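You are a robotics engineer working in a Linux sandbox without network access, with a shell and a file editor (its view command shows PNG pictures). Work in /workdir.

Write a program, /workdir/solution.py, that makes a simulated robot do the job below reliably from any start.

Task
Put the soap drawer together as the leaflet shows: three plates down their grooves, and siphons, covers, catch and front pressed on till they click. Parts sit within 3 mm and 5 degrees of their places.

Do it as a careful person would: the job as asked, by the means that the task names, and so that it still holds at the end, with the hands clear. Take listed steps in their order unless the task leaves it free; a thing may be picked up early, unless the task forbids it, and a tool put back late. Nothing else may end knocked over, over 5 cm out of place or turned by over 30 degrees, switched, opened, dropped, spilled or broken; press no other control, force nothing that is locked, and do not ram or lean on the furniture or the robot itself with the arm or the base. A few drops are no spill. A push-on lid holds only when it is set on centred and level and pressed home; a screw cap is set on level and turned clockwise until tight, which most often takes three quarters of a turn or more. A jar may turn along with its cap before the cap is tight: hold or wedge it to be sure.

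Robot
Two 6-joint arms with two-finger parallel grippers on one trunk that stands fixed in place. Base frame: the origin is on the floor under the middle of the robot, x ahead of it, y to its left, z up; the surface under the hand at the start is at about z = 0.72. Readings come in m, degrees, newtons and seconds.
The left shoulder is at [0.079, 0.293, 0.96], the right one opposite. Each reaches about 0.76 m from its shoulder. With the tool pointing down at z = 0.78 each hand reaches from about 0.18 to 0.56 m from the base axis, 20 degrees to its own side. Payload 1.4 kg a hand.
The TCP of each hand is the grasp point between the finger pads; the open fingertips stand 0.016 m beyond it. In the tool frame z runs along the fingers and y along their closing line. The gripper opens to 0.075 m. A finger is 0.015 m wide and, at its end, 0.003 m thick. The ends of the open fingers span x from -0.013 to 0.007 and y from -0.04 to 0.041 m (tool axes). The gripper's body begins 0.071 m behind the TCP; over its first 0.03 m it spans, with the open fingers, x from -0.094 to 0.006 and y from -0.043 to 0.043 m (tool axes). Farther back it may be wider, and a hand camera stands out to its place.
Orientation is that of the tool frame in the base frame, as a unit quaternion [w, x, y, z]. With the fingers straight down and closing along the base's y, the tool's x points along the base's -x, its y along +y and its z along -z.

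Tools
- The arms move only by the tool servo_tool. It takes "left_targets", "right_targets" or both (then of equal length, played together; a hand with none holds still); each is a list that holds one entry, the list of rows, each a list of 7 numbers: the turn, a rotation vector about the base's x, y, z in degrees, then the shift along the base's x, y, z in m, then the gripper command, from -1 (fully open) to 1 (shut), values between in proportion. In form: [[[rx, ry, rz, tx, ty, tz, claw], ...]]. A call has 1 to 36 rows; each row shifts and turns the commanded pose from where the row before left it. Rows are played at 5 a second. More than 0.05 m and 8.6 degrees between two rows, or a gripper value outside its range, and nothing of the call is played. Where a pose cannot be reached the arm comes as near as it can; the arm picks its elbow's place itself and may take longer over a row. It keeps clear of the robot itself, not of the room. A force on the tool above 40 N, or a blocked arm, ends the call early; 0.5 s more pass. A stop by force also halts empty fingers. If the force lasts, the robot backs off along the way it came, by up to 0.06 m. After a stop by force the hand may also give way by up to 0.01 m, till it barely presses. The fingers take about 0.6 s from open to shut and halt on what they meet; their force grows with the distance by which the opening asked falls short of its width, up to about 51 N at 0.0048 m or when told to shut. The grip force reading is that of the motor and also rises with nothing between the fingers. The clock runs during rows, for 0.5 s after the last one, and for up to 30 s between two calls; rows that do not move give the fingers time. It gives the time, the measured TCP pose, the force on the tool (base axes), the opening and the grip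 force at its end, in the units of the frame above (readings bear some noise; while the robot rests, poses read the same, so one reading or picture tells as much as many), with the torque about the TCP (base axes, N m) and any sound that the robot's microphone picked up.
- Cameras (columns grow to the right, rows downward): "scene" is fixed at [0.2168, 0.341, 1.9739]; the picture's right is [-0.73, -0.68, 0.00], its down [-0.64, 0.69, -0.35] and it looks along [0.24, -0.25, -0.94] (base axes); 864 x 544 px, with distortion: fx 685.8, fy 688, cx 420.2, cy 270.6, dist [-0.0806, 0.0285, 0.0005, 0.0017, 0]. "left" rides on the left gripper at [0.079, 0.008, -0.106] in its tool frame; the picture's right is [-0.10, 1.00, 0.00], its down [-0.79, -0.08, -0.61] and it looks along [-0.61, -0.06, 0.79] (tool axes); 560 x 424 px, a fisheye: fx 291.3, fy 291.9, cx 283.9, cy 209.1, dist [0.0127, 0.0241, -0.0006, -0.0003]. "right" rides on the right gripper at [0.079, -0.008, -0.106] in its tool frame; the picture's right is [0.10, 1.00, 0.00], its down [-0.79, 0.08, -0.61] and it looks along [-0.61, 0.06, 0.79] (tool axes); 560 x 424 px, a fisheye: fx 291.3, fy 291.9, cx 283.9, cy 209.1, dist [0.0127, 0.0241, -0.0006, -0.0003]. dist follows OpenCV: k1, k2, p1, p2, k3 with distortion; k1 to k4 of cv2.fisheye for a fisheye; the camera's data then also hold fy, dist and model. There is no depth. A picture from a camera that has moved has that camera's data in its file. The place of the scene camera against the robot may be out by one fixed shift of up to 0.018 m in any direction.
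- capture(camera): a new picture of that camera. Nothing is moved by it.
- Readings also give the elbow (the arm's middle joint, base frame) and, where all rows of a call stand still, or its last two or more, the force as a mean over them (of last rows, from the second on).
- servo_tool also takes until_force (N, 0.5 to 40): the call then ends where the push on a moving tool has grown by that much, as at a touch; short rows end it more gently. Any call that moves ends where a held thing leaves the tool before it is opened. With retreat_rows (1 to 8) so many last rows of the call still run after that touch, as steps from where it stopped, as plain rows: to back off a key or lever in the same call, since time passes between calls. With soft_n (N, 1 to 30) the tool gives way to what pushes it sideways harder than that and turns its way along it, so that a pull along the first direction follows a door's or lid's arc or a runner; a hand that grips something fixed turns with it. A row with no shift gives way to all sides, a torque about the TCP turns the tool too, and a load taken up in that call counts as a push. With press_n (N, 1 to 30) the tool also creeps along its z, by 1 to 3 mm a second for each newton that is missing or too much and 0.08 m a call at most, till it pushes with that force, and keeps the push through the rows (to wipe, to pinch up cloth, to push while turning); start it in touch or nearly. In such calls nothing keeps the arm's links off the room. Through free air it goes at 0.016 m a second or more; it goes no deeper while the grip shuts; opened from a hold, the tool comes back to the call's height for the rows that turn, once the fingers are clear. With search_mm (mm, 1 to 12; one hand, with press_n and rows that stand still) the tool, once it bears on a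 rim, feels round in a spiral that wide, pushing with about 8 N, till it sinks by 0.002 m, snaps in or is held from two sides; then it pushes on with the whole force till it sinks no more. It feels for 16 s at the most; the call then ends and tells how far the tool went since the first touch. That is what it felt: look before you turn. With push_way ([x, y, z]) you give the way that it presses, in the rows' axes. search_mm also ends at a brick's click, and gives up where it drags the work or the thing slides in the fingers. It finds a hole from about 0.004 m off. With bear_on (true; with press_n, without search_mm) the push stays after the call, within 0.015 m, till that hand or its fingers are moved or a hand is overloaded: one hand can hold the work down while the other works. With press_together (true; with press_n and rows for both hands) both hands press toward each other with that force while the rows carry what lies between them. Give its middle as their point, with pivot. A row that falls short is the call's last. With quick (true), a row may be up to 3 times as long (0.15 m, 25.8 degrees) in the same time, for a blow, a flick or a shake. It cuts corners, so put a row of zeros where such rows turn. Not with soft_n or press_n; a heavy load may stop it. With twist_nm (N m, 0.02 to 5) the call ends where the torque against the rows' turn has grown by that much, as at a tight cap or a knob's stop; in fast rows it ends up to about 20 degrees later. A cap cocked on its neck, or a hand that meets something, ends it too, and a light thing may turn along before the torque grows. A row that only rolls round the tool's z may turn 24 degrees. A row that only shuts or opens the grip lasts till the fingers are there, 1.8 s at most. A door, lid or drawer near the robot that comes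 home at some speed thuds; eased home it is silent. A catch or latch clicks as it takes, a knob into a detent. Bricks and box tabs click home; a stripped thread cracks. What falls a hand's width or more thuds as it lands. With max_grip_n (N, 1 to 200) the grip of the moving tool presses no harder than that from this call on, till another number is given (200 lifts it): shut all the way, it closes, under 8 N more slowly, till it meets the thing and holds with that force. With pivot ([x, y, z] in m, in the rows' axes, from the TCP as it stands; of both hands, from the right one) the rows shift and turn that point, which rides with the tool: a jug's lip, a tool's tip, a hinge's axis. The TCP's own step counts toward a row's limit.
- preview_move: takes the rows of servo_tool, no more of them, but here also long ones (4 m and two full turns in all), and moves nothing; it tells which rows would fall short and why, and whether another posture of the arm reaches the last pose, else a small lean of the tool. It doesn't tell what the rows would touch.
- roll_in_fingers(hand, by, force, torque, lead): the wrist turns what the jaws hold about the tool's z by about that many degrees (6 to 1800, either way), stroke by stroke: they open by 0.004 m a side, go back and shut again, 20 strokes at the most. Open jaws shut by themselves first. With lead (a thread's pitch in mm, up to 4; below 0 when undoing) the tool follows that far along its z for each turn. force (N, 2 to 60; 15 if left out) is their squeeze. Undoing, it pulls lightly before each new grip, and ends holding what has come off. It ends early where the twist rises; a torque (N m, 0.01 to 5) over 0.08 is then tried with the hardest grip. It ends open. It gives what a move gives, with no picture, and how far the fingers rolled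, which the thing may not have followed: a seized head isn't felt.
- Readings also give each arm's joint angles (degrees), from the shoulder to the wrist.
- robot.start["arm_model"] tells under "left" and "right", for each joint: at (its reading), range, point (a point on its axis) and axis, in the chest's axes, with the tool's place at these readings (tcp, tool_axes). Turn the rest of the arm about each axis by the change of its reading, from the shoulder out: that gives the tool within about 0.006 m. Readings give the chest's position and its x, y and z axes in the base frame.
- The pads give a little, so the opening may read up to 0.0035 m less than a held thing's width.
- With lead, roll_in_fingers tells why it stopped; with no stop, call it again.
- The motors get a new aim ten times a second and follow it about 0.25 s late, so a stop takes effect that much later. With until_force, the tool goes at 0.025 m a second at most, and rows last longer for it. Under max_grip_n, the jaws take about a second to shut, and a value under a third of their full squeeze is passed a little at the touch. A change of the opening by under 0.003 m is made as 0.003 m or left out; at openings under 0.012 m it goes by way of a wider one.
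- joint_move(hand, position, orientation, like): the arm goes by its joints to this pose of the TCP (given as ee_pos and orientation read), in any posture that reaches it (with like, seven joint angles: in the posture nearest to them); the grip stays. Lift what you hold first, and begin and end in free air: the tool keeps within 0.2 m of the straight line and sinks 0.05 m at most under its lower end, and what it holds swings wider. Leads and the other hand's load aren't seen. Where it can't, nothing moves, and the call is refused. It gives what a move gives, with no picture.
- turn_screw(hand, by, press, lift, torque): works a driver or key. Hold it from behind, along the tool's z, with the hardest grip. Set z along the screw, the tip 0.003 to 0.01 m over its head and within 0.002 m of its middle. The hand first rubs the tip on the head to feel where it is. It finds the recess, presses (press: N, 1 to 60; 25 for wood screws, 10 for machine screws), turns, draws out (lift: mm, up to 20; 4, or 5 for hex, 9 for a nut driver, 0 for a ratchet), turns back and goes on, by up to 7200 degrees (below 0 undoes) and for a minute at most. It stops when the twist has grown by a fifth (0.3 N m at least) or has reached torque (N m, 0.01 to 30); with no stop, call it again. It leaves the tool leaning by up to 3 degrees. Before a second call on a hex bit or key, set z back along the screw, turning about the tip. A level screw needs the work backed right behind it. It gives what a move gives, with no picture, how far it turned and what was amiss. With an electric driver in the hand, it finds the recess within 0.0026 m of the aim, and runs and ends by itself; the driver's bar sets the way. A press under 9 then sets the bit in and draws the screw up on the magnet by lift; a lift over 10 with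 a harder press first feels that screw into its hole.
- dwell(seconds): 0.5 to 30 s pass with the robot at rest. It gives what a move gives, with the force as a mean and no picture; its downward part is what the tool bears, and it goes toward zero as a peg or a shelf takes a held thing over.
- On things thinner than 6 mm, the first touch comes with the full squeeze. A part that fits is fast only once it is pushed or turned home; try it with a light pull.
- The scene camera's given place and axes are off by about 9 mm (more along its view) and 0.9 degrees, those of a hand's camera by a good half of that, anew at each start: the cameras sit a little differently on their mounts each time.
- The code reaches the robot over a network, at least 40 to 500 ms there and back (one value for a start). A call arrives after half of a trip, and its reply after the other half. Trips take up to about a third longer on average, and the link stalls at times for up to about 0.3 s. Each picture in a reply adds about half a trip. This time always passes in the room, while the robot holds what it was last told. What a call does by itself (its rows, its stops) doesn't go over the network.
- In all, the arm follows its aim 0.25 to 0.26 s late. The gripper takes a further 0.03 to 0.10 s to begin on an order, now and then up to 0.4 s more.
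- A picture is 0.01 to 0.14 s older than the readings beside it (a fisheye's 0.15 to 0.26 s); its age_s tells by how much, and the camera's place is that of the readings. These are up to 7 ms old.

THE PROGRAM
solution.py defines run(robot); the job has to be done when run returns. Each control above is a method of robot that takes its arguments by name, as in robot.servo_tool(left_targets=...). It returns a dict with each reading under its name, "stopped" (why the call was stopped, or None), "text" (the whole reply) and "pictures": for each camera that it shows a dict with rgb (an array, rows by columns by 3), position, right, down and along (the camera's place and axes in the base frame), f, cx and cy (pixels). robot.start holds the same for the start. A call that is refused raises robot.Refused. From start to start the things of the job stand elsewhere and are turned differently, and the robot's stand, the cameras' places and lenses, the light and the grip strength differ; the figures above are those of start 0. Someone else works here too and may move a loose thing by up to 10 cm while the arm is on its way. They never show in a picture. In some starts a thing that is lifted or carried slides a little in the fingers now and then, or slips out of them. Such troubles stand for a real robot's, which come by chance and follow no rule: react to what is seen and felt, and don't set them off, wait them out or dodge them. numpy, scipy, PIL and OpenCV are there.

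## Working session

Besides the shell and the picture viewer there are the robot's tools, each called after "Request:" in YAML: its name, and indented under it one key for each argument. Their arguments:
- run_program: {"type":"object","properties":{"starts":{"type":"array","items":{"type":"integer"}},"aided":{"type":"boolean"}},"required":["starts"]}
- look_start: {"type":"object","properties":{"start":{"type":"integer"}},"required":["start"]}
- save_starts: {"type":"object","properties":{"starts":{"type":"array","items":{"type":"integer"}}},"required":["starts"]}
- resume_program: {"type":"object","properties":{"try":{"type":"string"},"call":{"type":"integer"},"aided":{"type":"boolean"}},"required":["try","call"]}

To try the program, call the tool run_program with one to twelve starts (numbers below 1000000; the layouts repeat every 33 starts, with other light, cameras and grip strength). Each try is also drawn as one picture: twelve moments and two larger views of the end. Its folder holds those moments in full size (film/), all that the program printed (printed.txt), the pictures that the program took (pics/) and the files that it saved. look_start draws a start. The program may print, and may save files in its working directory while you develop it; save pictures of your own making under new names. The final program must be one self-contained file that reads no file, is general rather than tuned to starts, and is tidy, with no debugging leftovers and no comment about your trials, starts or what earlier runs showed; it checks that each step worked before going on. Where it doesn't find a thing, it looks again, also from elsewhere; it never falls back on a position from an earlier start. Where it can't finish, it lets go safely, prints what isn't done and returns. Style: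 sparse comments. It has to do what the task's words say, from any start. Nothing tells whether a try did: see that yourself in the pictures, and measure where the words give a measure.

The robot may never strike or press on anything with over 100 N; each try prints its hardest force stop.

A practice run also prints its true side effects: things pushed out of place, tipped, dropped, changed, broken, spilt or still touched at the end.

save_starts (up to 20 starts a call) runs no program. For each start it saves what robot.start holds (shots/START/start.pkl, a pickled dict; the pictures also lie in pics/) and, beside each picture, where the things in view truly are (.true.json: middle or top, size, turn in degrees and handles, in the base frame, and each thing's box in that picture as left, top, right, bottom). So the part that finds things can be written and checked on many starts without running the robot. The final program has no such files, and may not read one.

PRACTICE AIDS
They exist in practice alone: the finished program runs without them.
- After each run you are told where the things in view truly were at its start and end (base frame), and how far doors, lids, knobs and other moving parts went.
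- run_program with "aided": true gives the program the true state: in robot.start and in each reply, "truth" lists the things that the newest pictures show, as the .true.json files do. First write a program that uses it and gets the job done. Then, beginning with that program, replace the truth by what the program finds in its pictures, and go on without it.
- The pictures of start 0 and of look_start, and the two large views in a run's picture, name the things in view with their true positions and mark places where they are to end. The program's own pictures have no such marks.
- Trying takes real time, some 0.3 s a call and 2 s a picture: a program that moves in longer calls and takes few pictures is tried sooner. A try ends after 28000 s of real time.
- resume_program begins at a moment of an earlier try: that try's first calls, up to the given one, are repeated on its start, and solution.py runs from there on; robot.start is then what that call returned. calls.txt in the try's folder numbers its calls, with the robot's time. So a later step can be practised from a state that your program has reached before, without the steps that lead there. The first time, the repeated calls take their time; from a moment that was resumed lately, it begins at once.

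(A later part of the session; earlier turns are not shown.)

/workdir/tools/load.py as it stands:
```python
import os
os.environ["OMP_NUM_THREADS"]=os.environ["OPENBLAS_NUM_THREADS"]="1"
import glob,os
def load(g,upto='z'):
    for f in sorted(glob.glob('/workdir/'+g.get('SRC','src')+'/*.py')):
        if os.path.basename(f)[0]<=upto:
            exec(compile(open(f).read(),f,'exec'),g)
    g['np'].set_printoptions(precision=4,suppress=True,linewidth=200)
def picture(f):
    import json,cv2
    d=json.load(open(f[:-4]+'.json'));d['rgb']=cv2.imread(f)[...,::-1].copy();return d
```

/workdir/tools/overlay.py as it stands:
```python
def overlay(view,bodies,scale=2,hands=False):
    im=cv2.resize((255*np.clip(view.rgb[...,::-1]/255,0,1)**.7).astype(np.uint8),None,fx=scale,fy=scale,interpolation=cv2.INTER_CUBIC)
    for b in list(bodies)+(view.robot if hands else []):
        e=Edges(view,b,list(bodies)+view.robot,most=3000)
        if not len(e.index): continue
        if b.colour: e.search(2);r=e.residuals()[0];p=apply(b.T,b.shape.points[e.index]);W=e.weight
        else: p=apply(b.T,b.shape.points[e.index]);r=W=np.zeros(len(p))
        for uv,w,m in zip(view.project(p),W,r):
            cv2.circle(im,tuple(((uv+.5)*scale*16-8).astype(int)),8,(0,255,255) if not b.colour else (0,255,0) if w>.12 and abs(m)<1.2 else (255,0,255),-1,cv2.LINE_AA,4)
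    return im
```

```bash
cd /workdir && cat src/d_parts.py src/h_kit.py src/j_plan.py
```

```text
def drawer_pieces():
    pieces = [box(-95, 95, -66, 66, 0, 3), box(-1.5, 1.5, -66, -9, 0, 48), box(95, 115, 13, 41, 0, 36),
              np.vstack([box(102.7, 109.3, 21.8, 32.2, 36, 48), box(104.4, 107.6, 23.5, 30.5, 36, 50)])]
    pieces += [box(-95, 95, y - 1.5, y + 1.5, 0, 48) for y in (-64.5, -9.5, 64.5)]
    pieces += [box(x - 1.5, x + 1.5, -66, 66, 0, 48) for x in (-93.5, 93.5)]
    pieces += [np.vstack([cylinder(5, 0, 36, x, -37), cylinder(3.6, 0, 37.5, x, -37)]) for x in POSTS]
    for x, s, y in itertools.product(GROOVES, (-1, 1), (-8, 58)):
        pieces.append(prism([(x + s * d, z) for d, z in ((1.9, 0), (5.5, 0), (5.5, 46), (4.6, 46), (1.9, 43.3))], y, y + 5))
    for y in (-42, 42):
        pieces += [box(-102, -99, y - 8, y + 8, 0, 43), box(-102, -95, y - 2.5, y + 2.5, 0, 43)]
    return pieces


def front_pieces():
    pieces = [rounded(-4.8, 5, -76, 76, 0, 68, 2), rounded(-16.7, -12.5, -40, 40, 0, 24, 1.2), box(-16, -4.8, -40, 40, 0, 5)]
    for y, s in itertools.product((-42, 42), (-1, 1)):
        pieces += [box(5, 12, y + 9 * s, y + 12 * s, 0, 46), box(9, 12, y + 3.6 * s, y + 12 * s, 0, 46)]
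    return pieces


def plate_shape(gap, legs):
    pieces = [box(-1.6, 1.6, -35, 35, gap, 44), rounded(-2.4, 2.4, -13.8, 13.8, 43, 64, 1)]
    return Shape(pieces + [box(-1.6, 1.6, y - half, y + half, 0, gap + 1) for y, half in legs])


# Millimetres. Every part's axes are those of the drawer once it is home: x to the back, y to the left, z up.
GROOVES, POSTS = (-34, 18, 70), (-26.5, 66.5)
DRAWER = Shape(drawer_pieces(), 3)
BOARD = Shape([box(-156, 156, -326, 326, -0.3, 0.5)], 8)
PLATE = plate_shape(0, [])
GATE = plate_shape(5.4, [(-31, 4), (31, 4)])
COMB = plate_shape(32, [(-31, 4), (31, 4)] + [(y, 1.6) for y in range(-21, 22, 7)])
COVER = Shape([box(-45.8, 45.8, -27.5, 27.5, 5.7, 9), rounded(-3.9, 1.1, -13, 13, 7, 25, 1)]
              + [np.vstack([box(-44, 44, 23 * s, 25.8 * s, 2.5, 5.7), box(-44, 44, 23 * s, 24 * s, 0, 5.7)]) for s in (-1, 1)],
              holes=[(20, 9, 10), (-24, 9, 13)])
SIPHON = Shape([np.vstack([cylinder(8.55, 0, 55.2), cylinder(7, 0, 57)]),
                np.vstack([cylinder(13.1, 33.6, 34.8), cylinder(8, 32.2, 36.2)])], 1.5)
CATCH = Shape([prism([(7.45, 0), (-7.45, 0), (-7.45, 31.2), (-4, 31.2), (7.45, 21.6)], -9.45, 9.45)], 1)
FRONT = Shape(front_pieces(), 2.5)
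RACK = Shape([box(2.3 * s, 8.5 * s, -38, 38, 0, 12) for s in (-1, 1)], 4)
PEG = Shape([cylinder(4.6, 0, 12.8)])
RACKS, PEGS = ((-71.5, -149.7), (-71.5, -261.7), (-14.5, -204.7)), ((-9.5, 140), (-9.5, 202))
SLAB = Shape([box(-160, 160, -330, 330, -50, 0)], 100)
LEAFLET = Shape([box(185, 400, -300, 300, 0, 280)], 100)
LAUNDRY = Shape([box(-130, 200, -650, -385, 0, 100)], 100)
TABLE, BOARD_TOP, RIM = 0.72, 0.728, 0.048
TAKING, LEAVING = 0.016, 0.008
TILTS = np.arange(-180, 180, 7.5)
Grasp = namedtuple('Grasp', 'pose width cost')


def opening_for(width, spare=TAKING):
    return np.minimum(width + spare, WIDE)


class Kind:
    """A shape with its grasps, the ways that it can lie, and the heights (mm) at which it enters its seat and may be let go.

    A pinch is an axis to close along, a point (mm), the width there (mm) and a cost.
    A twin is an axis and its height (mm), a half turn about which leaves the shape looking much the same.
    """

    def __init__(self, shape, pinches, rests, travel, engaged, spins=1, twins=()):
        self.shape, self.travel, self.engaged = shape, travel / 1000, engaged / 1000
        self.spins = pose(rot(EZ, np.arange(spins) * 180 / spins))
        self.twins = [pose(rot(axis, 180), 2 * EZ * height / 1000) for axis, height in twins]
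        self.rests = [rot(axis, tilt) for axis, tilts in rests for tilt in tilts]
        found = []
        for (axis, point, width, cost), sign, (depth, extra) in itertools.product(pinches, (1, -1), ((5, 0), (8, 0.2), (11.5, 1))):
            z = rot(axis, TILTS) @ (EX if axis[2] else -EZ)
            y = np.broadcast_to(sign * axis, z.shape)
            grasps = pose(np.stack([np.cross(y, z), y, z], -1), np.array(point) / 1000) @ pose(p=-EZ * depth / 1000)
            found += [(T, width / 1000, cost + extra) for T in grasps[self.admits(grasps, width / 1000)]]
        self.grasps = Grasp(*map(np.array, zip(*found)))

    def admits(self, grasps, width):
        """In which grasps nothing of the part but the pinched faces touches the hand."""
        local = apply(inv(grasps), self.shape.points[::len(self.shape.points) // 700 + 1])
        beside = np.abs(local[..., 1]) - width / 2
        blade = local * [1, 0, 1] + EY * 0.003
        in_blade = FINGERS[0].distance(blade.reshape(-1, 3)).reshape(beside.shape) < 0.0015
        in_palm = PALM.distance(local.reshape(-1, 3)).reshape(beside.shape) < 0.005
        return ~((in_blade & (beside > 0.0004) & (beside < 0.025)) | in_palm).any(1)

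    def grasp(self, index):
        return Grasp(*(field[index] for field in self.grasps))


class Part(Body):
    def __init__(self, name, kind, colour, seat=(0, 0, 0), shape=None):
        super().__init__(name, shape or kind.shape, colour)
        self.kind, self.seat = kind, pose(p=np.array(seat) / 1000)
        self.snaps, self.clicked = kind.shape is not PLATE, False
        self.grip_cost, self.came_from = 0, None


def make_drawer():
    return Part('drawer', Kind(DRAWER, [(EY, (x, -37, 39), 58, 0) for x in (-15, -8, -1)], [(EY, (0,))], 0, 0), 'white')


def make_parts():
    """The parts in the leaflet's order, each with its place in the drawer (mm)."""
    plate = Kind(PLATE, [(EY, (0, 0, 57), 27.6, 0), (EX, (0, 0, 56), 5, 0.2)]
                 + [(EX, (0, y, z), 3.2, 0.5) for y in (-30, 30) for z in (8, 38)],
                 [(EY, (-89, 89))], 45, 12)
    siphon = Kind(SIPHON, [(EY, (0, 0, z), 17, 0) for z in (9, 20, 50)], [(EY, (0, 82, 102))], 30.5, 14, 12, [(EY, 28.5), (EY, 34.2)])
    cover = Kind(COVER, [(EY, (-1.5, 0, 20), 26, 0), (EX, (-1.5, 0, 20), 5, 0.2)]
                 + [(EY, (x, 0, 8), 55, 0.5) for x in (-32, 32)] + [(EZ, (x, 0, 7.4), 3.3, 0.8) for x in (-41, 39)],
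                 [(EY, (0, 160, -160)), (EX, (132, -132))], 16.5, 0, twins=[(EZ, 0)])
    catch = Kind(CATCH, [(EY, (x, 0, z), 18.9, abs(x) / 10) for x in (-3, 0, 3) for z in (7, 13, 20)]
                 + [(EY, (-2, 0, 24), 18.9, 0.4), (EX, (0, 0, 16), 14.9, 0.3), (EX, (0, 0, 7), 14.9, 0.3)],
                 [(EY, (0, 90, -90)), (EX, (90, -90))], 14, 4)
    front = Kind(FRONT, [(EX, (0, 0, 60), 10, 0)] + [(EX, (0, y, z), 10, 2) for y in (-67, 67) for z in (20, 38, 56)]
                 + [(EZ, (x, y, 34), 68, 2 + abs(y) / 60) for x in (-3, 0, 3) for y in (-62, -30, 0, 30, 62)],
                 [(EY, (0, 90, -105, -90))], 50, 20)
    return [Part('orange lint comb', plate, 'orange', (GROOVES[2], 27.5, 3), COMB),
            Part('grey divider', plate, 'grey', (GROOVES[1], 27.5, 3)),
            Part('blue liquid gate', plate, 'blue', (GROOVES[0], 27.5, 3), GATE),
            Part('back siphon', siphon, 'blue', (POSTS[1], -37, 7)),
            Part('front siphon', siphon, 'blue', (POSTS[0], -37, 7)),
            Part('yellow cover', cover, 'yellow', (POSTS[1] - 20, -37, 42)),
            Part('pink cover', cover, 'pink', (POSTS[0] - 20, -37, 42)),
            Part('red catch', catch, 'red', (106, 27, 36)),
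            Part('teal front', front, 'teal', (-108.5, 0, 0))]
BACK = pose(p=(0, 0, -0.035))
HALF_BACK = pose(p=(0, 0, -0.014))
Step = namedtuple('Step', 'arm grasp place')


def clearance(points, room, obstacles, floor=TABLE):
    """For each set of points, the least distance to the obstacles beyond the room that each point needs."""
    flat = points.reshape(-1, 3)
    least = np.minimum(flat[:, 2] - floor, 0.09)
    for body in obstacles:
        corners = apply(body.T, body.shape.corners)
        near = np.flatnonzero(flat[:, 2] < corners[:, 2].max() + least)
        for k in (1, 0):
            near = near[(flat[near, k] > corners[:, k].min() - least[near]) & (flat[near, k] < corners[:, k].max() + least[near])]
        if len(near):
            least[near] = np.minimum(least[near], body.distance(flat[near]))
    return (least.reshape(points.shape[:-1]) - room).min(-1)


def cheapest(cost, most):
    return np.argsort(cost)[:min(most, np.isfinite(cost).sum())]


def strain(room):
    return np.where(room > 2, 14 / (np.maximum(room, 2) + 1), np.inf)


def tightness(clear):
    return np.where(clear > 0, 0.002 / (np.maximum(clear, 0) + 0.0012), np.inf)


class Planner:
    """Chooses grasps, hand-overs, viewpoints and ways through free air."""

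    def __init__(self, bench):
        self.bench = bench
        self.random = np.random.default_rng(0)

    def obstacles(self, without=None):
        bench = self.bench
        standing = [thing for thing in bench.things() if not {without, *bench.arms} & set(thing.chain())]
        return standing + bench.stand + [bench.slab, *bench.surroundings, *bench.fixtures] * (bench.board.local is not None)

    def load(self, arm):
        return [thing for thing in self.bench.things() if arm in thing.chain()]

    def rival(self, arm):
        return arm.other.bodies() + self.load(arm.other) + [Body('berth', BERTH, None, arm.other.T)]

    def free(self, arm, tools, obstacles, loaded=True, floor=TABLE):
        """The clearance of the hand, its load and the forearm at each of these poses."""
        points, room = arm.points(arm.width)
        for thing in self.load(arm) * loaded:
            some = thing.shape.points[::len(thing.shape.points) // 120 + 1]
            points, room = np.vstack([points, apply(inv(arm.T) @ thing.T, some)]), np.r_[room, np.full(len(some), 0.002)]
        return np.minimum(clearance(apply(tools, points), room, obstacles, floor), clearance(arm.forearm(tools), 0.045, obstacles))

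    def way(self, arm, goal):
        """Waypoints to a pose that keep clear of everything, or None."""
        start, obstacles = arm.T, self.obstacles() + self.rival(arm)
        options = [[]]
        for rise in (0.04, 0.09, 0.15):
            first, last = (shifted(T, EZ * rise - EX * rise * (T[0, 3] > 0.45) / 2) for T in (start, goal))
            options += [[first], [last], [first, last]]
        middle = (arm.solve(start)[0] + arm.solve(goal)[0]) / 2
        for spread in np.linspace(5, 30, 40):
            via = arm.kin.forward(middle + self.random.normal(0, spread, 6))
            options += [[via], [shifted(start, EZ * 0.04), via, shifted(goal, EZ * 0.04)]]
        ends = self.free(arm, np.array([start, goal]), obstacles)
        best, best_margin = None, -0.012
        for option in options:
            stops = np.array([start, *option, goal])
            q, room, _ = arm.solve(stops)
            if room[1:-1].min(initial=1) <= 0:
                continue
            tools = arm.kin.forward(np.vstack([np.linspace(a, b, int(np.abs(b - a).max() / 2) + 4) for a, b in zip(q, q[1:])]))
            tools = goal @ inv(tools[-1]) @ tools
            distance, angle = gap(tools[1:], tools[:-1])
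            gone = np.r_[0, np.cumsum(distance + angle / 1000)]
            wanted = np.minimum(0.02, np.minimum(ends[0] + 0.25 * gone, ends[1] + 0.25 * (gone[-1] - gone)) - 0.002)
            clear = self.free(arm, tools, obstacles)
            margin = (clear - wanted).min()
            if margin > best_margin and clear.min() > min(0.004, ends.min() - 0.002):
                best, best_margin = stops[1:], margin
                if margin > 0:
                    break
        return best

    def vantages(self, arm, points, distance, across=None, lowest=0, avoid=()):
        """Poses from which the hand's camera sees these points, if it can at right angles to another line of sight."""
        uniform, count, target = self.random.uniform, 20000, points.mean(0)
        R = rot(EZ, uniform(-180, 180, count)) @ rot(EY, uniform(0, 80, count)) @ rot(EZ, uniform(-180, 180, count)) @ DOWN
        sights = unit(np.c_[uniform(-0.65, 0.65, count), uniform(-0.5, -0.2, count), np.ones(count)])
        ways, ranges = np.einsum('nij,nj->ni', R @ arm.camera[:3, :3], sights), distance * uniform(1, 2, count)
        tools = pose(R, target - ways * ranges[:, None] - R @ arm.camera[:3, 3])
        q, room, _ = arm.solve(tools)
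        cost = (2 * ranges / distance + strain(room - 3) + np.abs(q - arm.solve(arm.T)[0]).max(1) / 120
                + 3 * np.abs(ways[:, 2] + 0.72) + np.abs(sights[:, 0]) + np.where((tools[:, :3, 3] < [0.2, -1, lowest]).any(1), np.inf, 0))
        if across is not None:
            cost += 3 * (unit(ways[:, :2]) @ unit(across[:2])) ** 2
        index = []
        for some in np.array_split(cheapest(cost, count), 20):
            if len(some) and len(index) < 80:
                index += list(some[(self.free(arm, tools[some], self.obstacles()) > 0.02)
                                   & (self.free(arm, tools[some], [*self.rival(arm), *avoid]) > 0.012)])[:80]
        blocking = self.obstacles() + arm.other.bodies() + [body for body in avoid if body.shape is not BERTH]
        for k in index:
            eye = apply(tools[k], arm.camera[:3, 3])
            bodies = [body for body in blocking if body.distance(points).max() > 0.002] + arm.hand(Frame(tools[k]), arm.width)
            cost[k] += 8 * np.any([body.hit(eye, points - eye) < 0.98 for body in bodies], 0).mean()
        return tools[index][cheapest(cost[index], 4)]

    def rate(self, arm, part, place, grasps, rise, spare=TAKING, slack=0.0, care=1.0):
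        """For each grasp of a part at a place, its cost and the best of the part's equal poses there."""
        places = place @ part.kind.spins
        tools = places[:, None] @ grasps.pose
        cost = strain(np.min([arm.solve(T)[1] for T in (tools, shifted(tools, EZ * rise), tools @ BACK)], 0) + 2000 * slack * (part.parent is arm))
        obstacles, opening = self.obstacles(part), opening_for(grasps.width, spare)
        for move, width in ((np.eye(4), opening), (np.eye(4), grasps.width), (HALF_BACK, opening), (BACK, opening)):
            spin, index = np.nonzero(np.isfinite(cost))
            if len(index):
                points, room = arm.points(width[index])
                cost[spin, index] += tightness(clearance(apply(tools[spin, index] @ move, points), care * (room - slack), obstacles)) / 2
        middle, index = apply(place, part.shape.middle), np.isfinite(cost)
        sights = apply(tools[index], arm.camera[:3, 3]) - middle
        cost[index] += np.any([body.hit(middle, sights) < 1 for body in obstacles], 0) + np.maximum(0, 1 - 2 * unit(sights)[:, 2])
        shown = np.abs(unit(sights) @ place[:3, :3]) @ unit(1 / (part.shape.high - part.shape.low))
        cost[index] += 8 * np.maximum(0, 0.6 - shown)
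        return cost, tools, places

    def picks(self, arm, part):
        grasps = part.kind.grasps
        costs, _, places = zip(*(self.rate(arm, part, part.T, grasps, 0.03, *margins)
                                 for margins in ((TAKING,), (LEAVING, 0.0015), (LEAVING, 0.0025, 0.25))))
        cost = np.min([cost + 5 * k for k, cost in enumerate(costs)], 0)
        return cost.min(0) + grasps.cost, places[0][cost.argmin(0)]

    def opening(self, arm, part, grasp):
        """How far the fingers can open round a part."""
        openings = opening_for(grasp.width, np.linspace(TAKING, LEAVING, 5))
        points, room = arm.points(openings)
        clear = clearance(apply(part.T @ grasp.pose, points), room, self.obstacles(part))
        return openings[np.minimum(clear, 0.001).argmax()]

    def lean(self, arm, tools):
        """The sine of the angle by which the wrist stands beside the fingertips."""
        return np.linalg.norm(unit(arm.solve(tools)[2][..., 2, :] - tools[..., :3, 3])[..., :2], axis=-1)

    def insertions(self, arm, part, grasps, slack=0.0, pressing=False):
        """For each grasp, the cost of seating a part with it, or of setting it on for another grasp to press."""
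        costs, spots = [], []
        for height in {0, 0 if pressing else part.kind.engaged}:
            place = shifted(self.bench.drawer.T @ part.seat, EZ * height)
            cost, tools, places = self.rate(arm, part, place, grasps, 0 if pressing else part.kind.travel + 0.02 - height, LEAVING, slack)
            costs.append(cost + (12 if pressing else 4) * self.lean(arm, tools) ** 2 + (height > 0))
            spots.append(places)
        cost = np.vstack(costs)
        return cost.min(0) + 3 * grasps.cost, np.vstack(spots)[cost.argmin(0)]

    def workplaces(self):
        """Places for the drawer on the table before the board, where both hands reach it upright, the best first."""
        bench, uniform = self.bench, self.random.uniform
        edge = apply(bench.board.T, SLAB.corners)[:, 0].min()
        x, y, yaw = edge - uniform(0.09, 0.135, 400), uniform(-0.1, 0.15, 400), uniform(70, 110, 400)
        places = pose(rot(EZ, yaw), np.c_[x, y, np.full(400, TABLE)])
        outline = np.vstack([DRAWER.points[::12], apply(bench.parts[-1].seat, FRONT.points[::12])])
        clear = clearance(apply(places, outline), 0.01, self.obstacles(bench.drawer), floor=0)
        cost = 10 * (np.abs(x - 0.32) + np.abs(y)) + np.abs(yaw - 90) / 100 + 2 * tightness(clear)
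        return places[np.argsort(cost)[:min(5, np.isfinite(cost).sum())]]

    def parking(self, part):
        """A place on the board where a held part can be put down as it is gripped."""
        arm, count = part.parent, 1500
        R = rot(EZ, self.random.uniform(0, 360, count)) @ self.random.choice(part.kind.rests, count)
        xy = apply(self.bench.board.T, self.random.uniform([-0.1, -0.25, 0], [0, 0.25, 0], (count, 3))) - R @ part.shape.middle
        places = pose(R, np.c_[xy[:, :2], BOARD_TOP - (R[:, 2] @ part.shape.corners.T).min(1)])
        tools = shifted(places, EZ * 0.008) @ inv(part.local)
        cost = strain(arm.solve(shifted(tools, EZ * 0.03))[1]) + tightness(self.free(arm, tools, self.obstacles()))
        return places[cost.argmin()] if np.isfinite(cost.min()) else part.came_from

    def removal(self, thing, places):
        """The steps that pick a thing up and put it down at the first of these places that allows it."""
        picks = {arm: self.picks(arm, thing)[0] for arm in self.bench.arms}
        for place in places:
            costs = {arm: cost + self.rate(arm, thing, place, thing.kind.grasps, 0.04)[0][0] for arm, cost in picks.items()}
            arm = min(costs, key=lambda arm: costs[arm].min())
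            if np.isfinite(costs[arm].min()):
                return [Step(arm, thing.kind.grasp(costs[arm].argmin()), T) for T in (thing.T, place)]
        raise Trouble(f'no way was found to move the {thing.name}')

    def apart(self, giver, given, taken):
        """The clearance between the hands for one grasp of the giver and many of the taker."""
        taker, clear = giver.other, []
        for given_move, given_width, taken_move, taken_width in (
                (np.eye(4), given.width, np.eye(4), opening_for(taken.width)), (np.eye(4), given.width, np.eye(4), taken.width),
                (np.eye(4), given.width, HALF_BACK, opening_for(taken.width)),
                (np.eye(4), opening_for(given.width), np.eye(4), taken.width), (HALF_BACK, opening_for(given.width), np.eye(4), taken.width)):
            points, room = taker.points(taken_width)
            hand = giver.hand(Frame(given.pose @ given_move), given_width) + [Body('berth', BERTH, None, given.pose @ given_move)]
            clear.append(clearance(apply(taken.pose @ taken_move, points), 1.5 * room, hand, -1))
        return np.min(clear, 0)

    def meeting(self, giver, part, given, taken):
        """Where both hands can hold the part by these grasps, with the cost of that place."""
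        count, taker = 6000, giver.other
        R = Rotation.random(count, self.random).as_matrix()
        middles = self.random.uniform([0.36, -0.15, 0.78], [0.54, 0.15, 0.92], (count, 3))
        places = pose(R, middles - R @ part.shape.middle)
        cost = 8 * (middles[:, 2] - 0.78) + 10 * np.maximum(0, 0.46 - middles[:, 0])
        for arm, grasp in ((giver, given), (taker, taken)):
            for move in (np.eye(4), BACK @ BACK):
                index = np.flatnonzero(np.isfinite(cost))
                cost[index] += strain(arm.solve(places[index] @ grasp.pose @ move)[1] - 4) / 2
        index = cheapest(cost, 200)
        for arm, grasp in ((giver, given), (taker, taken)):
            if len(index):
                index = index[self.free(arm, places[index] @ grasp.pose, self.obstacles(part), loaded=False) > 0.025]
        for k in index:
            load = apply(places[k], part.shape.points[::5])
            limbs = taker.limbs(places[k] @ taken.pose)
            if min(clearance(load, 0.025, self.obstacles(part)), self.free(giver, places[k] @ given.pose, limbs, loaded=False) - 0.03) > 0:
                return cost[k], places[k]
        return np.inf, None

    def onward(self, part, giver, given, ends, relays=0):
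        """The cheapest hand-overs from one grasp to the part's seat, as their cost and their steps."""
        taker, grasps = giver.other, part.kind.grasps
        cost = (grasps.cost + self.random.uniform(0, 1, len(grasps.cost)) if relays else ends[taker][0]).copy()
        cost[grasps.pose[:, :3, 2] @ given.pose[:3, 2] > 0.5] = np.inf
        index = cheapest(cost, 300)
        best = np.inf, []
        if len(index):
            cost[index] += 2 * tightness(self.apart(giver, given, part.kind.grasp(index)))
            found = 0
            for k in sorted(index[np.isfinite(cost[index])], key=lambda k: cost[k])[:20]:
                taken = part.kind.grasp(k)
                extra, place = self.meeting(giver, part, given, taken)
                if place is not None:
                    rest, steps = self.onward(part, taker, taken, ends) if relays else (0, [Step(taker, taken, ends[taker][1][k])])
                    best = min(best, (4 + cost[k] + extra + rest, [Step(taker, taken, place)] + steps), key=lambda b: b[0])
                    found += np.isfinite(rest)
                    if found > 2:
                        break
        return best

    def plan(self, part):
        """Steps that bring a part to its seat: its pick if it lies, any hand-overs, and last the insertion."""
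        ends = {arm: self.insertions(arm, part, part.kind.grasps) for arm in self.bench.arms}
        plans, starts = [], []
        if part.parent:
            arm, grasp = part.parent, Grasp(inv(part.local), part.parent.width, part.grip_cost)
            cost, places = self.insertions(arm, part, Grasp(*(np.array([field]) for field in grasp)), slack=0.002)
            plans.append((cost[0] - 3, [Step(arm, grasp, places[0])]))
            starts.append((0, arm, grasp, []))
        else:
            for arm in self.bench.arms:
                cost, places = self.picks(arm, part)
                k = (cost + ends[arm][0]).argmin()
                plans.append((cost[k] + ends[arm][0][k], [Step(arm, part.kind.grasp(k), P[k]) for P in (places, ends[arm][1])]))
                for _ in range(14):
                    k = cost.argmin()
                    if np.isfinite(cost[k]):
                        grasp = part.kind.grasp(k)
                        starts.append((cost[k], arm, grasp, [Step(arm, grasp, places[k])]))
                        distance, angle = gap(part.kind.grasps.pose, grasp.pose)
                        cost[(distance < 0.008) & (angle < 20)] = np.inf
        least = min(cost.min() for cost, _ in ends.values())
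        for relays in (0, 1):
            for cost, arm, grasp, steps in sorted(starts, key=lambda s: s[0])[:28 - 22 * relays]:
                if cost + least + 6 * (relays + 1) < min(plan[0] for plan in plans):
                    rest, more = self.onward(part, arm, grasp, ends, relays)
                    plans.append((cost + rest, steps + more))
        cost, steps = min(plans, key=lambda plan: plan[0])
        return steps if np.isfinite(cost) else []
```

```bash
cd /workdir/tools && export OMP_NUM_THREADS=1 && cat zoom.py && python3 zoom.py 3 "015_start11:600:r:catch:o" "015_start11:600:l:catch:o" "015_start11:596:r:catch:o" "015_start11:600:r:catch" "015_start11:600:l:catch" "015_start11:736:r:catch"
```

```text
"""zoom.py cols run:call:arm:partword[:o] ... -> tmp/a.png, crops round a part (o = with overlay)"""
from dev import *
ims=[];cols=int(sys.argv[1]);S=1560//cols
for a in sys.argv[2:]:
    r,n,arm,w,*o=a.split(':');job,arms,V=from_look(f'/workdir/runs/{r}/ov/{int(n):04d}.pkl');B=job.bench
    v=V[[x.name[0] for x in arms].index(arm)];p=[t for t in B.things() if w in t.name][0]
    if o:
        try: B.settle(arms,V)
        except Trouble as e: print(e)
    px=v.project(apply(p.T,p.shape.corners));c=(px.min(0)+px.max(0))/2;h=(px.max(0)-px.min(0)).max()*.62;k=S/2/h
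    im=cv2.warpAffine((255*np.clip(v.rgb[...,::-1]/255,0,1)**.75).astype(np.uint8),np.array([[k,0,S/2-k*c[0]],[0,k,S/2-k*c[1]]]),(S,S),flags=cv2.INTER_CUBIC)
    if o:
        for b in B.things():
            e=Edges(v,b,B.things()+v.robot,most=3000)
            if len(e.index):
                e.search(2);m=e.residuals()[0];P=apply(b.T,b.shape.points[e.index])
                for uv,wt,mm in zip(v.project(P),e.weight,m): cv2.circle(im,tuple((((uv-c)*k+S/2)*16).astype(int)),14,(0,255,0) if wt>.12 and abs(mm)<1.2 else (255,0,255),-1,cv2.LINE_AA,4)
    ims.append(im)
mont(ims,cols,labels=[a.split(':',1)[1] for a in sys.argv[2:]])
```

View /workdir/tmp/a.png

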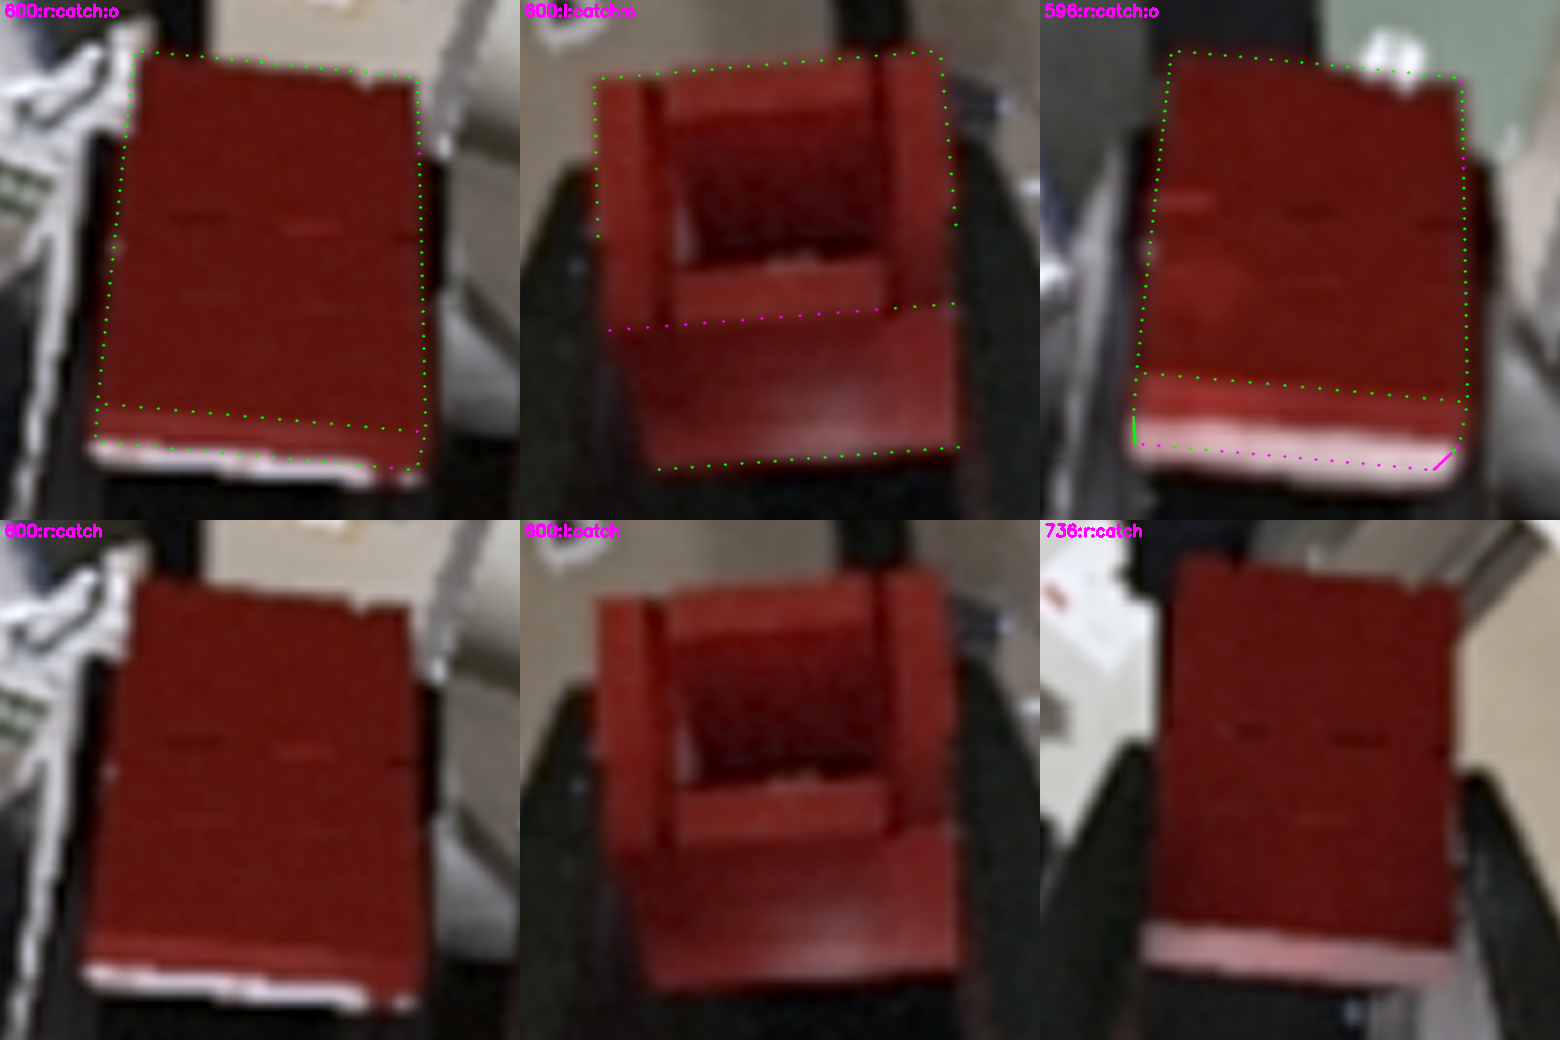

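```bash
cd /workdir && cat src/g_arm.py && cat tools/dev.py
```

```text
def finger(side):
    sections = [box(back, 6.8, side * inner, side * outer, z, z) for z, back, inner, outer in (
        (16, -4, 0, 3), (-2, -23, 0, 6), (-16, -40, 1, 10), (-30, -58, 2, 16), (-44, -92, 3, 22), (-62, -94, 3, 25))]
    return Shape([np.vstack(pair) for pair in zip(sections, sections[1:])], 3)


def thinned(points):
    """Fewer points, the sparser the farther they are from the fingertips."""
    kept = []
    for p in points[np.argsort(-points[:, 2], kind='stable')]:
        if not kept or np.linalg.norm(np.array(kept) - p, axis=1).min() > min(0.002 + 0.2 * (0.016 - p[2]), 0.018):
            kept.append(p)
    return np.array(kept)


FINGERS = finger(1), finger(-1)
PALM = Shape([box(-94, 7, -45, 45, -88, -58), cylinder(31, -230, -85, -44, sides=8), box(-98, -70, -18, 18, -115, -85),
              np.vstack([box(-15, -15, -8, 8, -125, -110), box(85, 85, -8, 8, -135, -120)])], 6)
CAMERA = Shape([box(-15, 15, -15, 15, -30, -2)], 15)
BERTH = Shape([box(-120, 33, -71, 71, -115, -45), cylinder(65, -260, -85, -44, sides=8), box(-15, 110, -35, 35, -160, -90)], 100)
STAND = [Shape([piece], 100) for piece in (box(-200, 182, -420, 420, 700, 872), *(cylinder(85, 800, 975, 60, y, 8) for y in (-300, 300)))]
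LIMB = Shape([cylinder(42, -30, 290, sides=8)], 100)
FINGER_POINTS = thinned(np.vstack([FINGERS[0].corners, FINGERS[0].points]))
PALM_POINTS = thinned(np.vstack([PALM.corners, PALM.points]))
DOWN = np.diag([-1.0, 1, -1])
TIP, PADS = EZ * 0.016, EZ * 0.008
WIDE = 0.075
STIFFNESS = np.array([250, 240, 200, 16, 16, 20])


class Trouble(Exception):
    """A step didn't work; the job looks again and goes on from what it finds."""


class Arm(Frame):
    """One arm, as its tool's true frame: a Kalman filter learns from pictures how that differs from the readings."""

    # Joint offsets (degrees), the twist of the base, sag of the three hinges (degrees a metre), a passing twist of the tool.
    SPREAD = np.r_[1.5, 2, 2.5, 4, 3, 4, 0.008, 0.008, 0.015, 0.025, 0.025, 0.012, [2.5] * 3, [0.007] * 3, [0.0018] * 3]

    def __init__(self, link, name):
        super().__init__()
        self.link, self.name = link, name
        self.side = 1 if name == 'left' else -1
        self.kin = Kinematics(link.state['arm_model'][name], np.array(link.state['chest position']))
        self.camera = inv(self.read) @ View(link.state['pictures'][name]).T
        self.home = pose(rot(EZ, 50 * self.side) @ DOWN, (0.22, 0.54 * self.side, 0.94))
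        self.gain = np.ones(3)
        self.error, self.error_cov = np.zeros(21), np.diag(self.SPREAD ** 2)
        self.seen_at = self.kin.solve(self.read)[0]
        self.order, self.opening = self.read, WIDE
        self.touched, self.grip = False, None
        self.local = self.read

    @property
    def read(self):
        w, x, y, z = self.link.state[self.name + '_orientation']
        return pose(Rotation.from_quat([x, y, z, w]).as_matrix(), self.link.state[self.name + '_ee_pos'])

    @property
    def width(self):
        return self.link.state[self.name + '_grip_width']

    @property
    def force(self):
        return np.array(self.link.state[self.name + '_contact_force'])

    @property
    def other(self):
        return next(arm for arm in self.link.arms if arm is not self)

    def _fade(self, q):
        return np.r_[np.ones(15), np.full(6, np.exp(-np.linalg.norm(q - self.seen_at) / 60))]

    def _model(self, read, errors):
        q, _, bends = self.kin.solve(read)
        out = np.linalg.norm((np.vstack([self.kin.point[0], bends]) - self.kin.point[0])[:, :2], axis=1)
        offsets = errors[:, :6].copy()
        offsets[:, 1:4] += errors[:, 12:15] * (out[3] - out[:3] - [0.4, 0.25, 0]) * [3, 3, 8]
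        T = pose(exp_rot(errors[:, 6:9]), errors[:, 9:12]) @ self.kin.forward(q + offsets) @ inv(self.kin.forward(q)) @ read
        return pose(exp_rot(errors[:, 15:18]) @ T[:, :3, :3], T[:, :3, 3] + errors[:, 18:])

    def true(self, read):
        return self._model(read, (self.error * self._fade(self.kin.solve(read)[0]))[None])[0]

    @property
    def base(self):
        return nudged(np.eye(4), self.error[6:12])

    def aim(self, T):
        """The reading at which the tool truly is at T."""
        read = T
        for _ in range(5):
            read = read @ inv(self.true(read)) @ T
        return read

    def solve(self, T):
        return self.kin.solve(inv(self.base) @ T, self.error[:6])

    def expect(self):
        """Sets the tool's pose and covariance as they are before a picture is matched."""
        q = self.kin.solve(self.read)[0]
        fade = self._fade(q)
        self.error = self.error * fade
        self.error_cov = self.error_cov * np.outer(fade, fade) + np.diag(self.SPREAD ** 2 * (1 - fade ** 2))
        self.error_cov[15:, 15:] += doubt(0.2, 1.2) + self.touched * doubt(1, 3)
        self.seen_at, self.touched = q, False
        tools = self._model(self.read, self.error + np.eye(22, 21) * self.SPREAD * 0.01)
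        self.slope = np.array([twist_between(tools[-1], T) for T in tools[:-1]]).T / (self.SPREAD * 0.01)
        self.local, self.cov = tools[-1], self.slope @ self.error_cov @ self.slope.T

    def learn(self):
        before = self.slope @ self.error_cov @ self.slope.T
        gain = self.error_cov @ self.slope.T @ np.linalg.inv(before)
        for _ in range(3):
            self.error = self.error + gain @ twist_between(self.true(self.read), self.local)
        self.error_cov = self.error_cov - gain @ (before - self.cov) @ gain.T

    def hand(self, frame, width):
        fingers = [Body('finger', f, None, pose(p=EY * s * width / 2), frame) for f, s in zip(FINGERS, (1, -1))]
        return fingers + [Body('palm', PALM, None, np.eye(4), frame), Body('camera', CAMERA, None, self.camera, frame)]

    def limbs(self, T):
        joints = [self.kin.point[1], *self.solve(T)[2][:2]]
        return [Body('limb', LIMB, None, pose(facing(b - a), a)) for a, b in zip(joints, joints[1:])]

    def bodies(self):
        return self.hand(self, self.width) + self.limbs(self.T)

    def points(self, width):
        """Points on the hand in the tool's frame, for one opening or several, and the room that each should be given."""
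        one = FINGER_POINTS + np.multiply.outer(width, EY / 2)[..., None, :]
        rest = np.vstack([PALM_POINTS, apply(self.camera, CAMERA.points), apply(self.camera, CAMERA.corners)])
        room = 0.0012 + 0.05 * np.linalg.norm(np.vstack([FINGER_POINTS, FINGER_POINTS, rest]) - TIP, axis=1)
        return np.concatenate([one, one * [1, -1, 1], np.broadcast_to(rest, one.shape[:-2] + rest.shape)], -2), room

    def forearm(self, T):
        bends = self.solve(T)[2]
        s = np.linspace(0, 1, 6)[:, None]
        return np.concatenate([bends[..., :1, :] * (1 - s) + bends[..., 1:2, :] * s, bends[..., 2:, :]], -2)

    def play(self, orders, **options):
        """Leads the commanded pose through these poses, one a row, and tells whether it got there."""
        orders = np.concatenate([self.order[None], orders])
        turns = np.degrees(log_rot(orders[1:, :3, :3] @ np.swapaxes(orders[:-1, :3, :3], 1, 2)))
        rows = np.c_[turns, np.diff(orders[:, :3, 3], axis=0), np.full(len(turns), 1 - 2 * self.opening / WIDE)]
        self.order = orders[-1]
        for some in np.array_split(rows, (len(rows) + 35) // 36):
            reply = self.link.call('servo_tool', **{self.name + '_targets': [some.tolist()]}, **options)
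            if reply['stopped'] or 'out of reach' in reply['text']:
                self.order = self.read
                return False
        return True

    def steer(self, order, step=0.01, **options):
        distance, angle = gap(self.order, order)
        rows = int(max(distance / step, angle / 4)) + 1
        return self.play(blend(self.order, order, np.arange(1, rows + 1) / rows), **options)

    def line(self, T, step=0.01, **options):
        return self.steer(self.aim(T), step, **options)

    def nudge(self, T, share=1.0, step=0.004):
        """Moves the command by what the tool lacks of T, which also takes up sag and friction."""
        return self.steer(nudged(self.order, share * twist_between(self.read, self.aim(T))), step)

    def push(self, order, force):
        """Winds up the soft joints so that the tool, which rests on something at this command, pushes by that much more."""
        q = self.kin.solve(order)[0]
        tools = self.kin.forward(q + 0.01 * np.eye(7, 6))
        torques = (tools[:6, :3, 3] - tools[6, :3, 3]) @ force / np.radians(0.01)
        self.touched = True
        return self.steer(self.kin.forward(q + np.degrees(torques / STIFFNESS)) @ inv(tools[6]) @ order, 0.004)

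    def lower(self, depth):
        """Sinks by this much at most, till the load rests."""
        for _ in range(round(depth / 0.004)):
            height = self.read[2, 3]
            self.steer(shifted(self.order, -EZ * 0.004))
            if height - self.read[2, 3] < 0.002:
                break

    def route(self, waypoints):
        """Commanded poses, a row apart, as the joints turn evenly from waypoint to waypoint."""
        stops = [self.kin.solve(read)[0] for read in [self.order] + [self.aim(T) for T in waypoints]]
        stops = np.clip(stops, *self.kin.range.T)
        q = np.vstack([np.linspace(a, b, 40) for a, b in zip(stops, stops[1:])])
        dense = self.kin.forward(q)
        distance, angle = gap(dense[1:], dense[:-1])
        effort = np.r_[0, np.cumsum(np.maximum(distance / 0.025, angle / 5) + 1e-6)]
        s = np.linspace(0, 1, int(effort[-1]) + 3)[1:]
        return self.kin.forward(np.stack([np.interp(s * s * (3 - 2 * s) * effort[-1], effort, column) for column in q.T], 1))

    def set_opening(self, opening):
        if opening != self.opening:
            self.opening = opening
            self.play(np.array([self.order] * 2))

    def view(self):
        view = View(self.link.picture(self.name), self.gain)
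        view.local, view.parent = self.camera, self
        view.robot = self.bodies() + self.other.bodies()
        return view

    def calibrate(self):
        """Finds the camera's true place on the hand from the fingertips, seen against the bare table."""
        tips, seen = [], []
        for opening in (0.025, WIDE):
            self.set_opening(opening)
            self.link.call('dwell', seconds=0.5)
            view = self.view()
            view.parent = None
            pair = np.array([TIP + [0.0065, s * (self.width / 2 + 0.0017), 0] for s in (-1, 1)])
            left, top = (view.project(pair).min(0) - 40).astype(int)
            right, bottom = (view.project(pair).max(0) + 40).astype(int)
            grey = view.rgb[top:bottom, left:right].mean(2)
            labels = cv2.connectedComponents(np.uint8(grey < 0.6 * np.median(grey)))[1]
            blobs = [np.argwhere(labels == k)[:, ::-1] for k in set(labels[-1]) - {0}]
            blobs = [b for b in blobs if len(b) > 30]
            if len(blobs) != 2:
                return False
            seen += sorted((left + b[b[:, 1] <= b[0, 1] + 1, 0].mean(), top + b[0, 1] - 0.3) for b in blobs)
            tips += list(pair)
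        best = least_squares(lambda shift: (view.project(np.array(tips) - shift / 1000) - seen).ravel(), np.zeros(3))
        if np.abs(best.fun).max() > 1.5:
            return False
        self.camera = shifted(self.camera, best.x / 1000)
        return True


class Link:
    """The robot, and the readings that it gave last."""

    def __init__(self, robot, on_click):
        self.robot, self.state, self.on_click = robot, dict(robot.start), on_click
        self.arms = [Arm(self, 'left'), Arm(self, 'right')]

    def call(self, tool, **arguments):
        try:
            reply = getattr(self.robot, tool)(**arguments)
        except self.robot.Refused as refusal:
            raise Trouble(f'{tool} was refused: {refusal}') from None
        self.state.update(reply)
        for arm in self.arms:
            arm.local = arm.true(arm.read)
        if any(line.startswith('heard') and ('snap' in line or 'click' in line) for line in reply['text'].splitlines()):
            self.on_click()
        return reply

    def picture(self, camera):
        return self.call('capture', camera=camera)['pictures'][camera]
import sys,json,glob,pickle,time; sys.path.insert(0,'/workdir/tools')
from load import *; load(globals()); from mont import *
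exec(open('/workdir/tools/overlay.py').read())
class Fake:
    class Refused(Exception): pass
    def __init__(s,start): s.start=start
def from_survey(d):
    D=pickle.load(open(d+'/survey.pkl','rb'));job=Job(Fake(D['start']));B=job.bench
    B.board.local=D['board'];B.drawer.local=D['drawer'];V=[];S=[*FINGERS,PALM,CAMERA,LIMB]
    for x in D['views']:
        v=View.__new__(View);v.__dict__.update(x);v.rgb=v.rgb.astype(np.float32)*np.float32([1.03,1,.98] if '008_' in d else 1);v.robot=[Body('r',S[i],None,T) for i,T in x['robot']];V.append(v)
    return job,V
def from_look(f):
    """job and the views as they were just before a look was matched"""
    D=pickle.load(open(f,'rb'));d=f.split('/ov/')[0]
    st=dict(D['state'],pictures={c:picture(f'{d}/pics/000_{c}.png') for c in ('left','right','scene')})
    job=Job(Fake(st));B=job.bench;B.board.local=D['board'];names={b.name:b for b in [B.drawer,*B.parts,*B.arms]}
    for a in job.arms: a.__dict__.update(D['arms'][a.name])
    for n,(l,c,p) in D['things'].items(): b=names[n];b.local,b.cov,b.parent=l,c,names.get(p)
    V=[]
    for n in D['looking']:
        fs=[x for x in glob.glob(f'{d}/pics/*_{n}.png')];a=names[n];want=np.array(D['state'].get('pos_'+n,[0,0,0]))
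        num=lambda x:int(x.split('/')[-1].split('_')[0])
        if 'pics' in D: pic=D['pics'][n];pic=dict(pic,rgb=cv2.imdecode(pic['rgb'],1))
        else: pic=picture(min(fs,key=lambda x:abs(num(x)-D['n'])))
        job.link.picture=lambda c:pic
        V.append(a.view())
    return job,[names[n] for n in D['looking']],V
def fmt(T): return f'{(T[:3,3]*1e3).round(1)} {np.degrees(log_rot(T[:3,:3])).round(1)}'
_Kind=Kind;_kinds={}
def Kind(shape,*a,**k):
    if id(shape) not in _kinds: _kinds[id(shape)]=_Kind(shape,*a,**k)
    return _kinds[id(shape)]
def shares(G,v): return ' '.join(f'{e.body.name.split()[-1][:4]}:{m.share:.2f}/{m.due}' for e in G if e.view is v for m in [match([e])] if m.due>15)
def small(ims,cols,L): mont([cv2.resize(i,None,fx=1560/cols/i.shape[1],fy=1560/cols/i.shape[1],interpolation=cv2.INTER_AREA) for i in ims],cols,labels=L)
```

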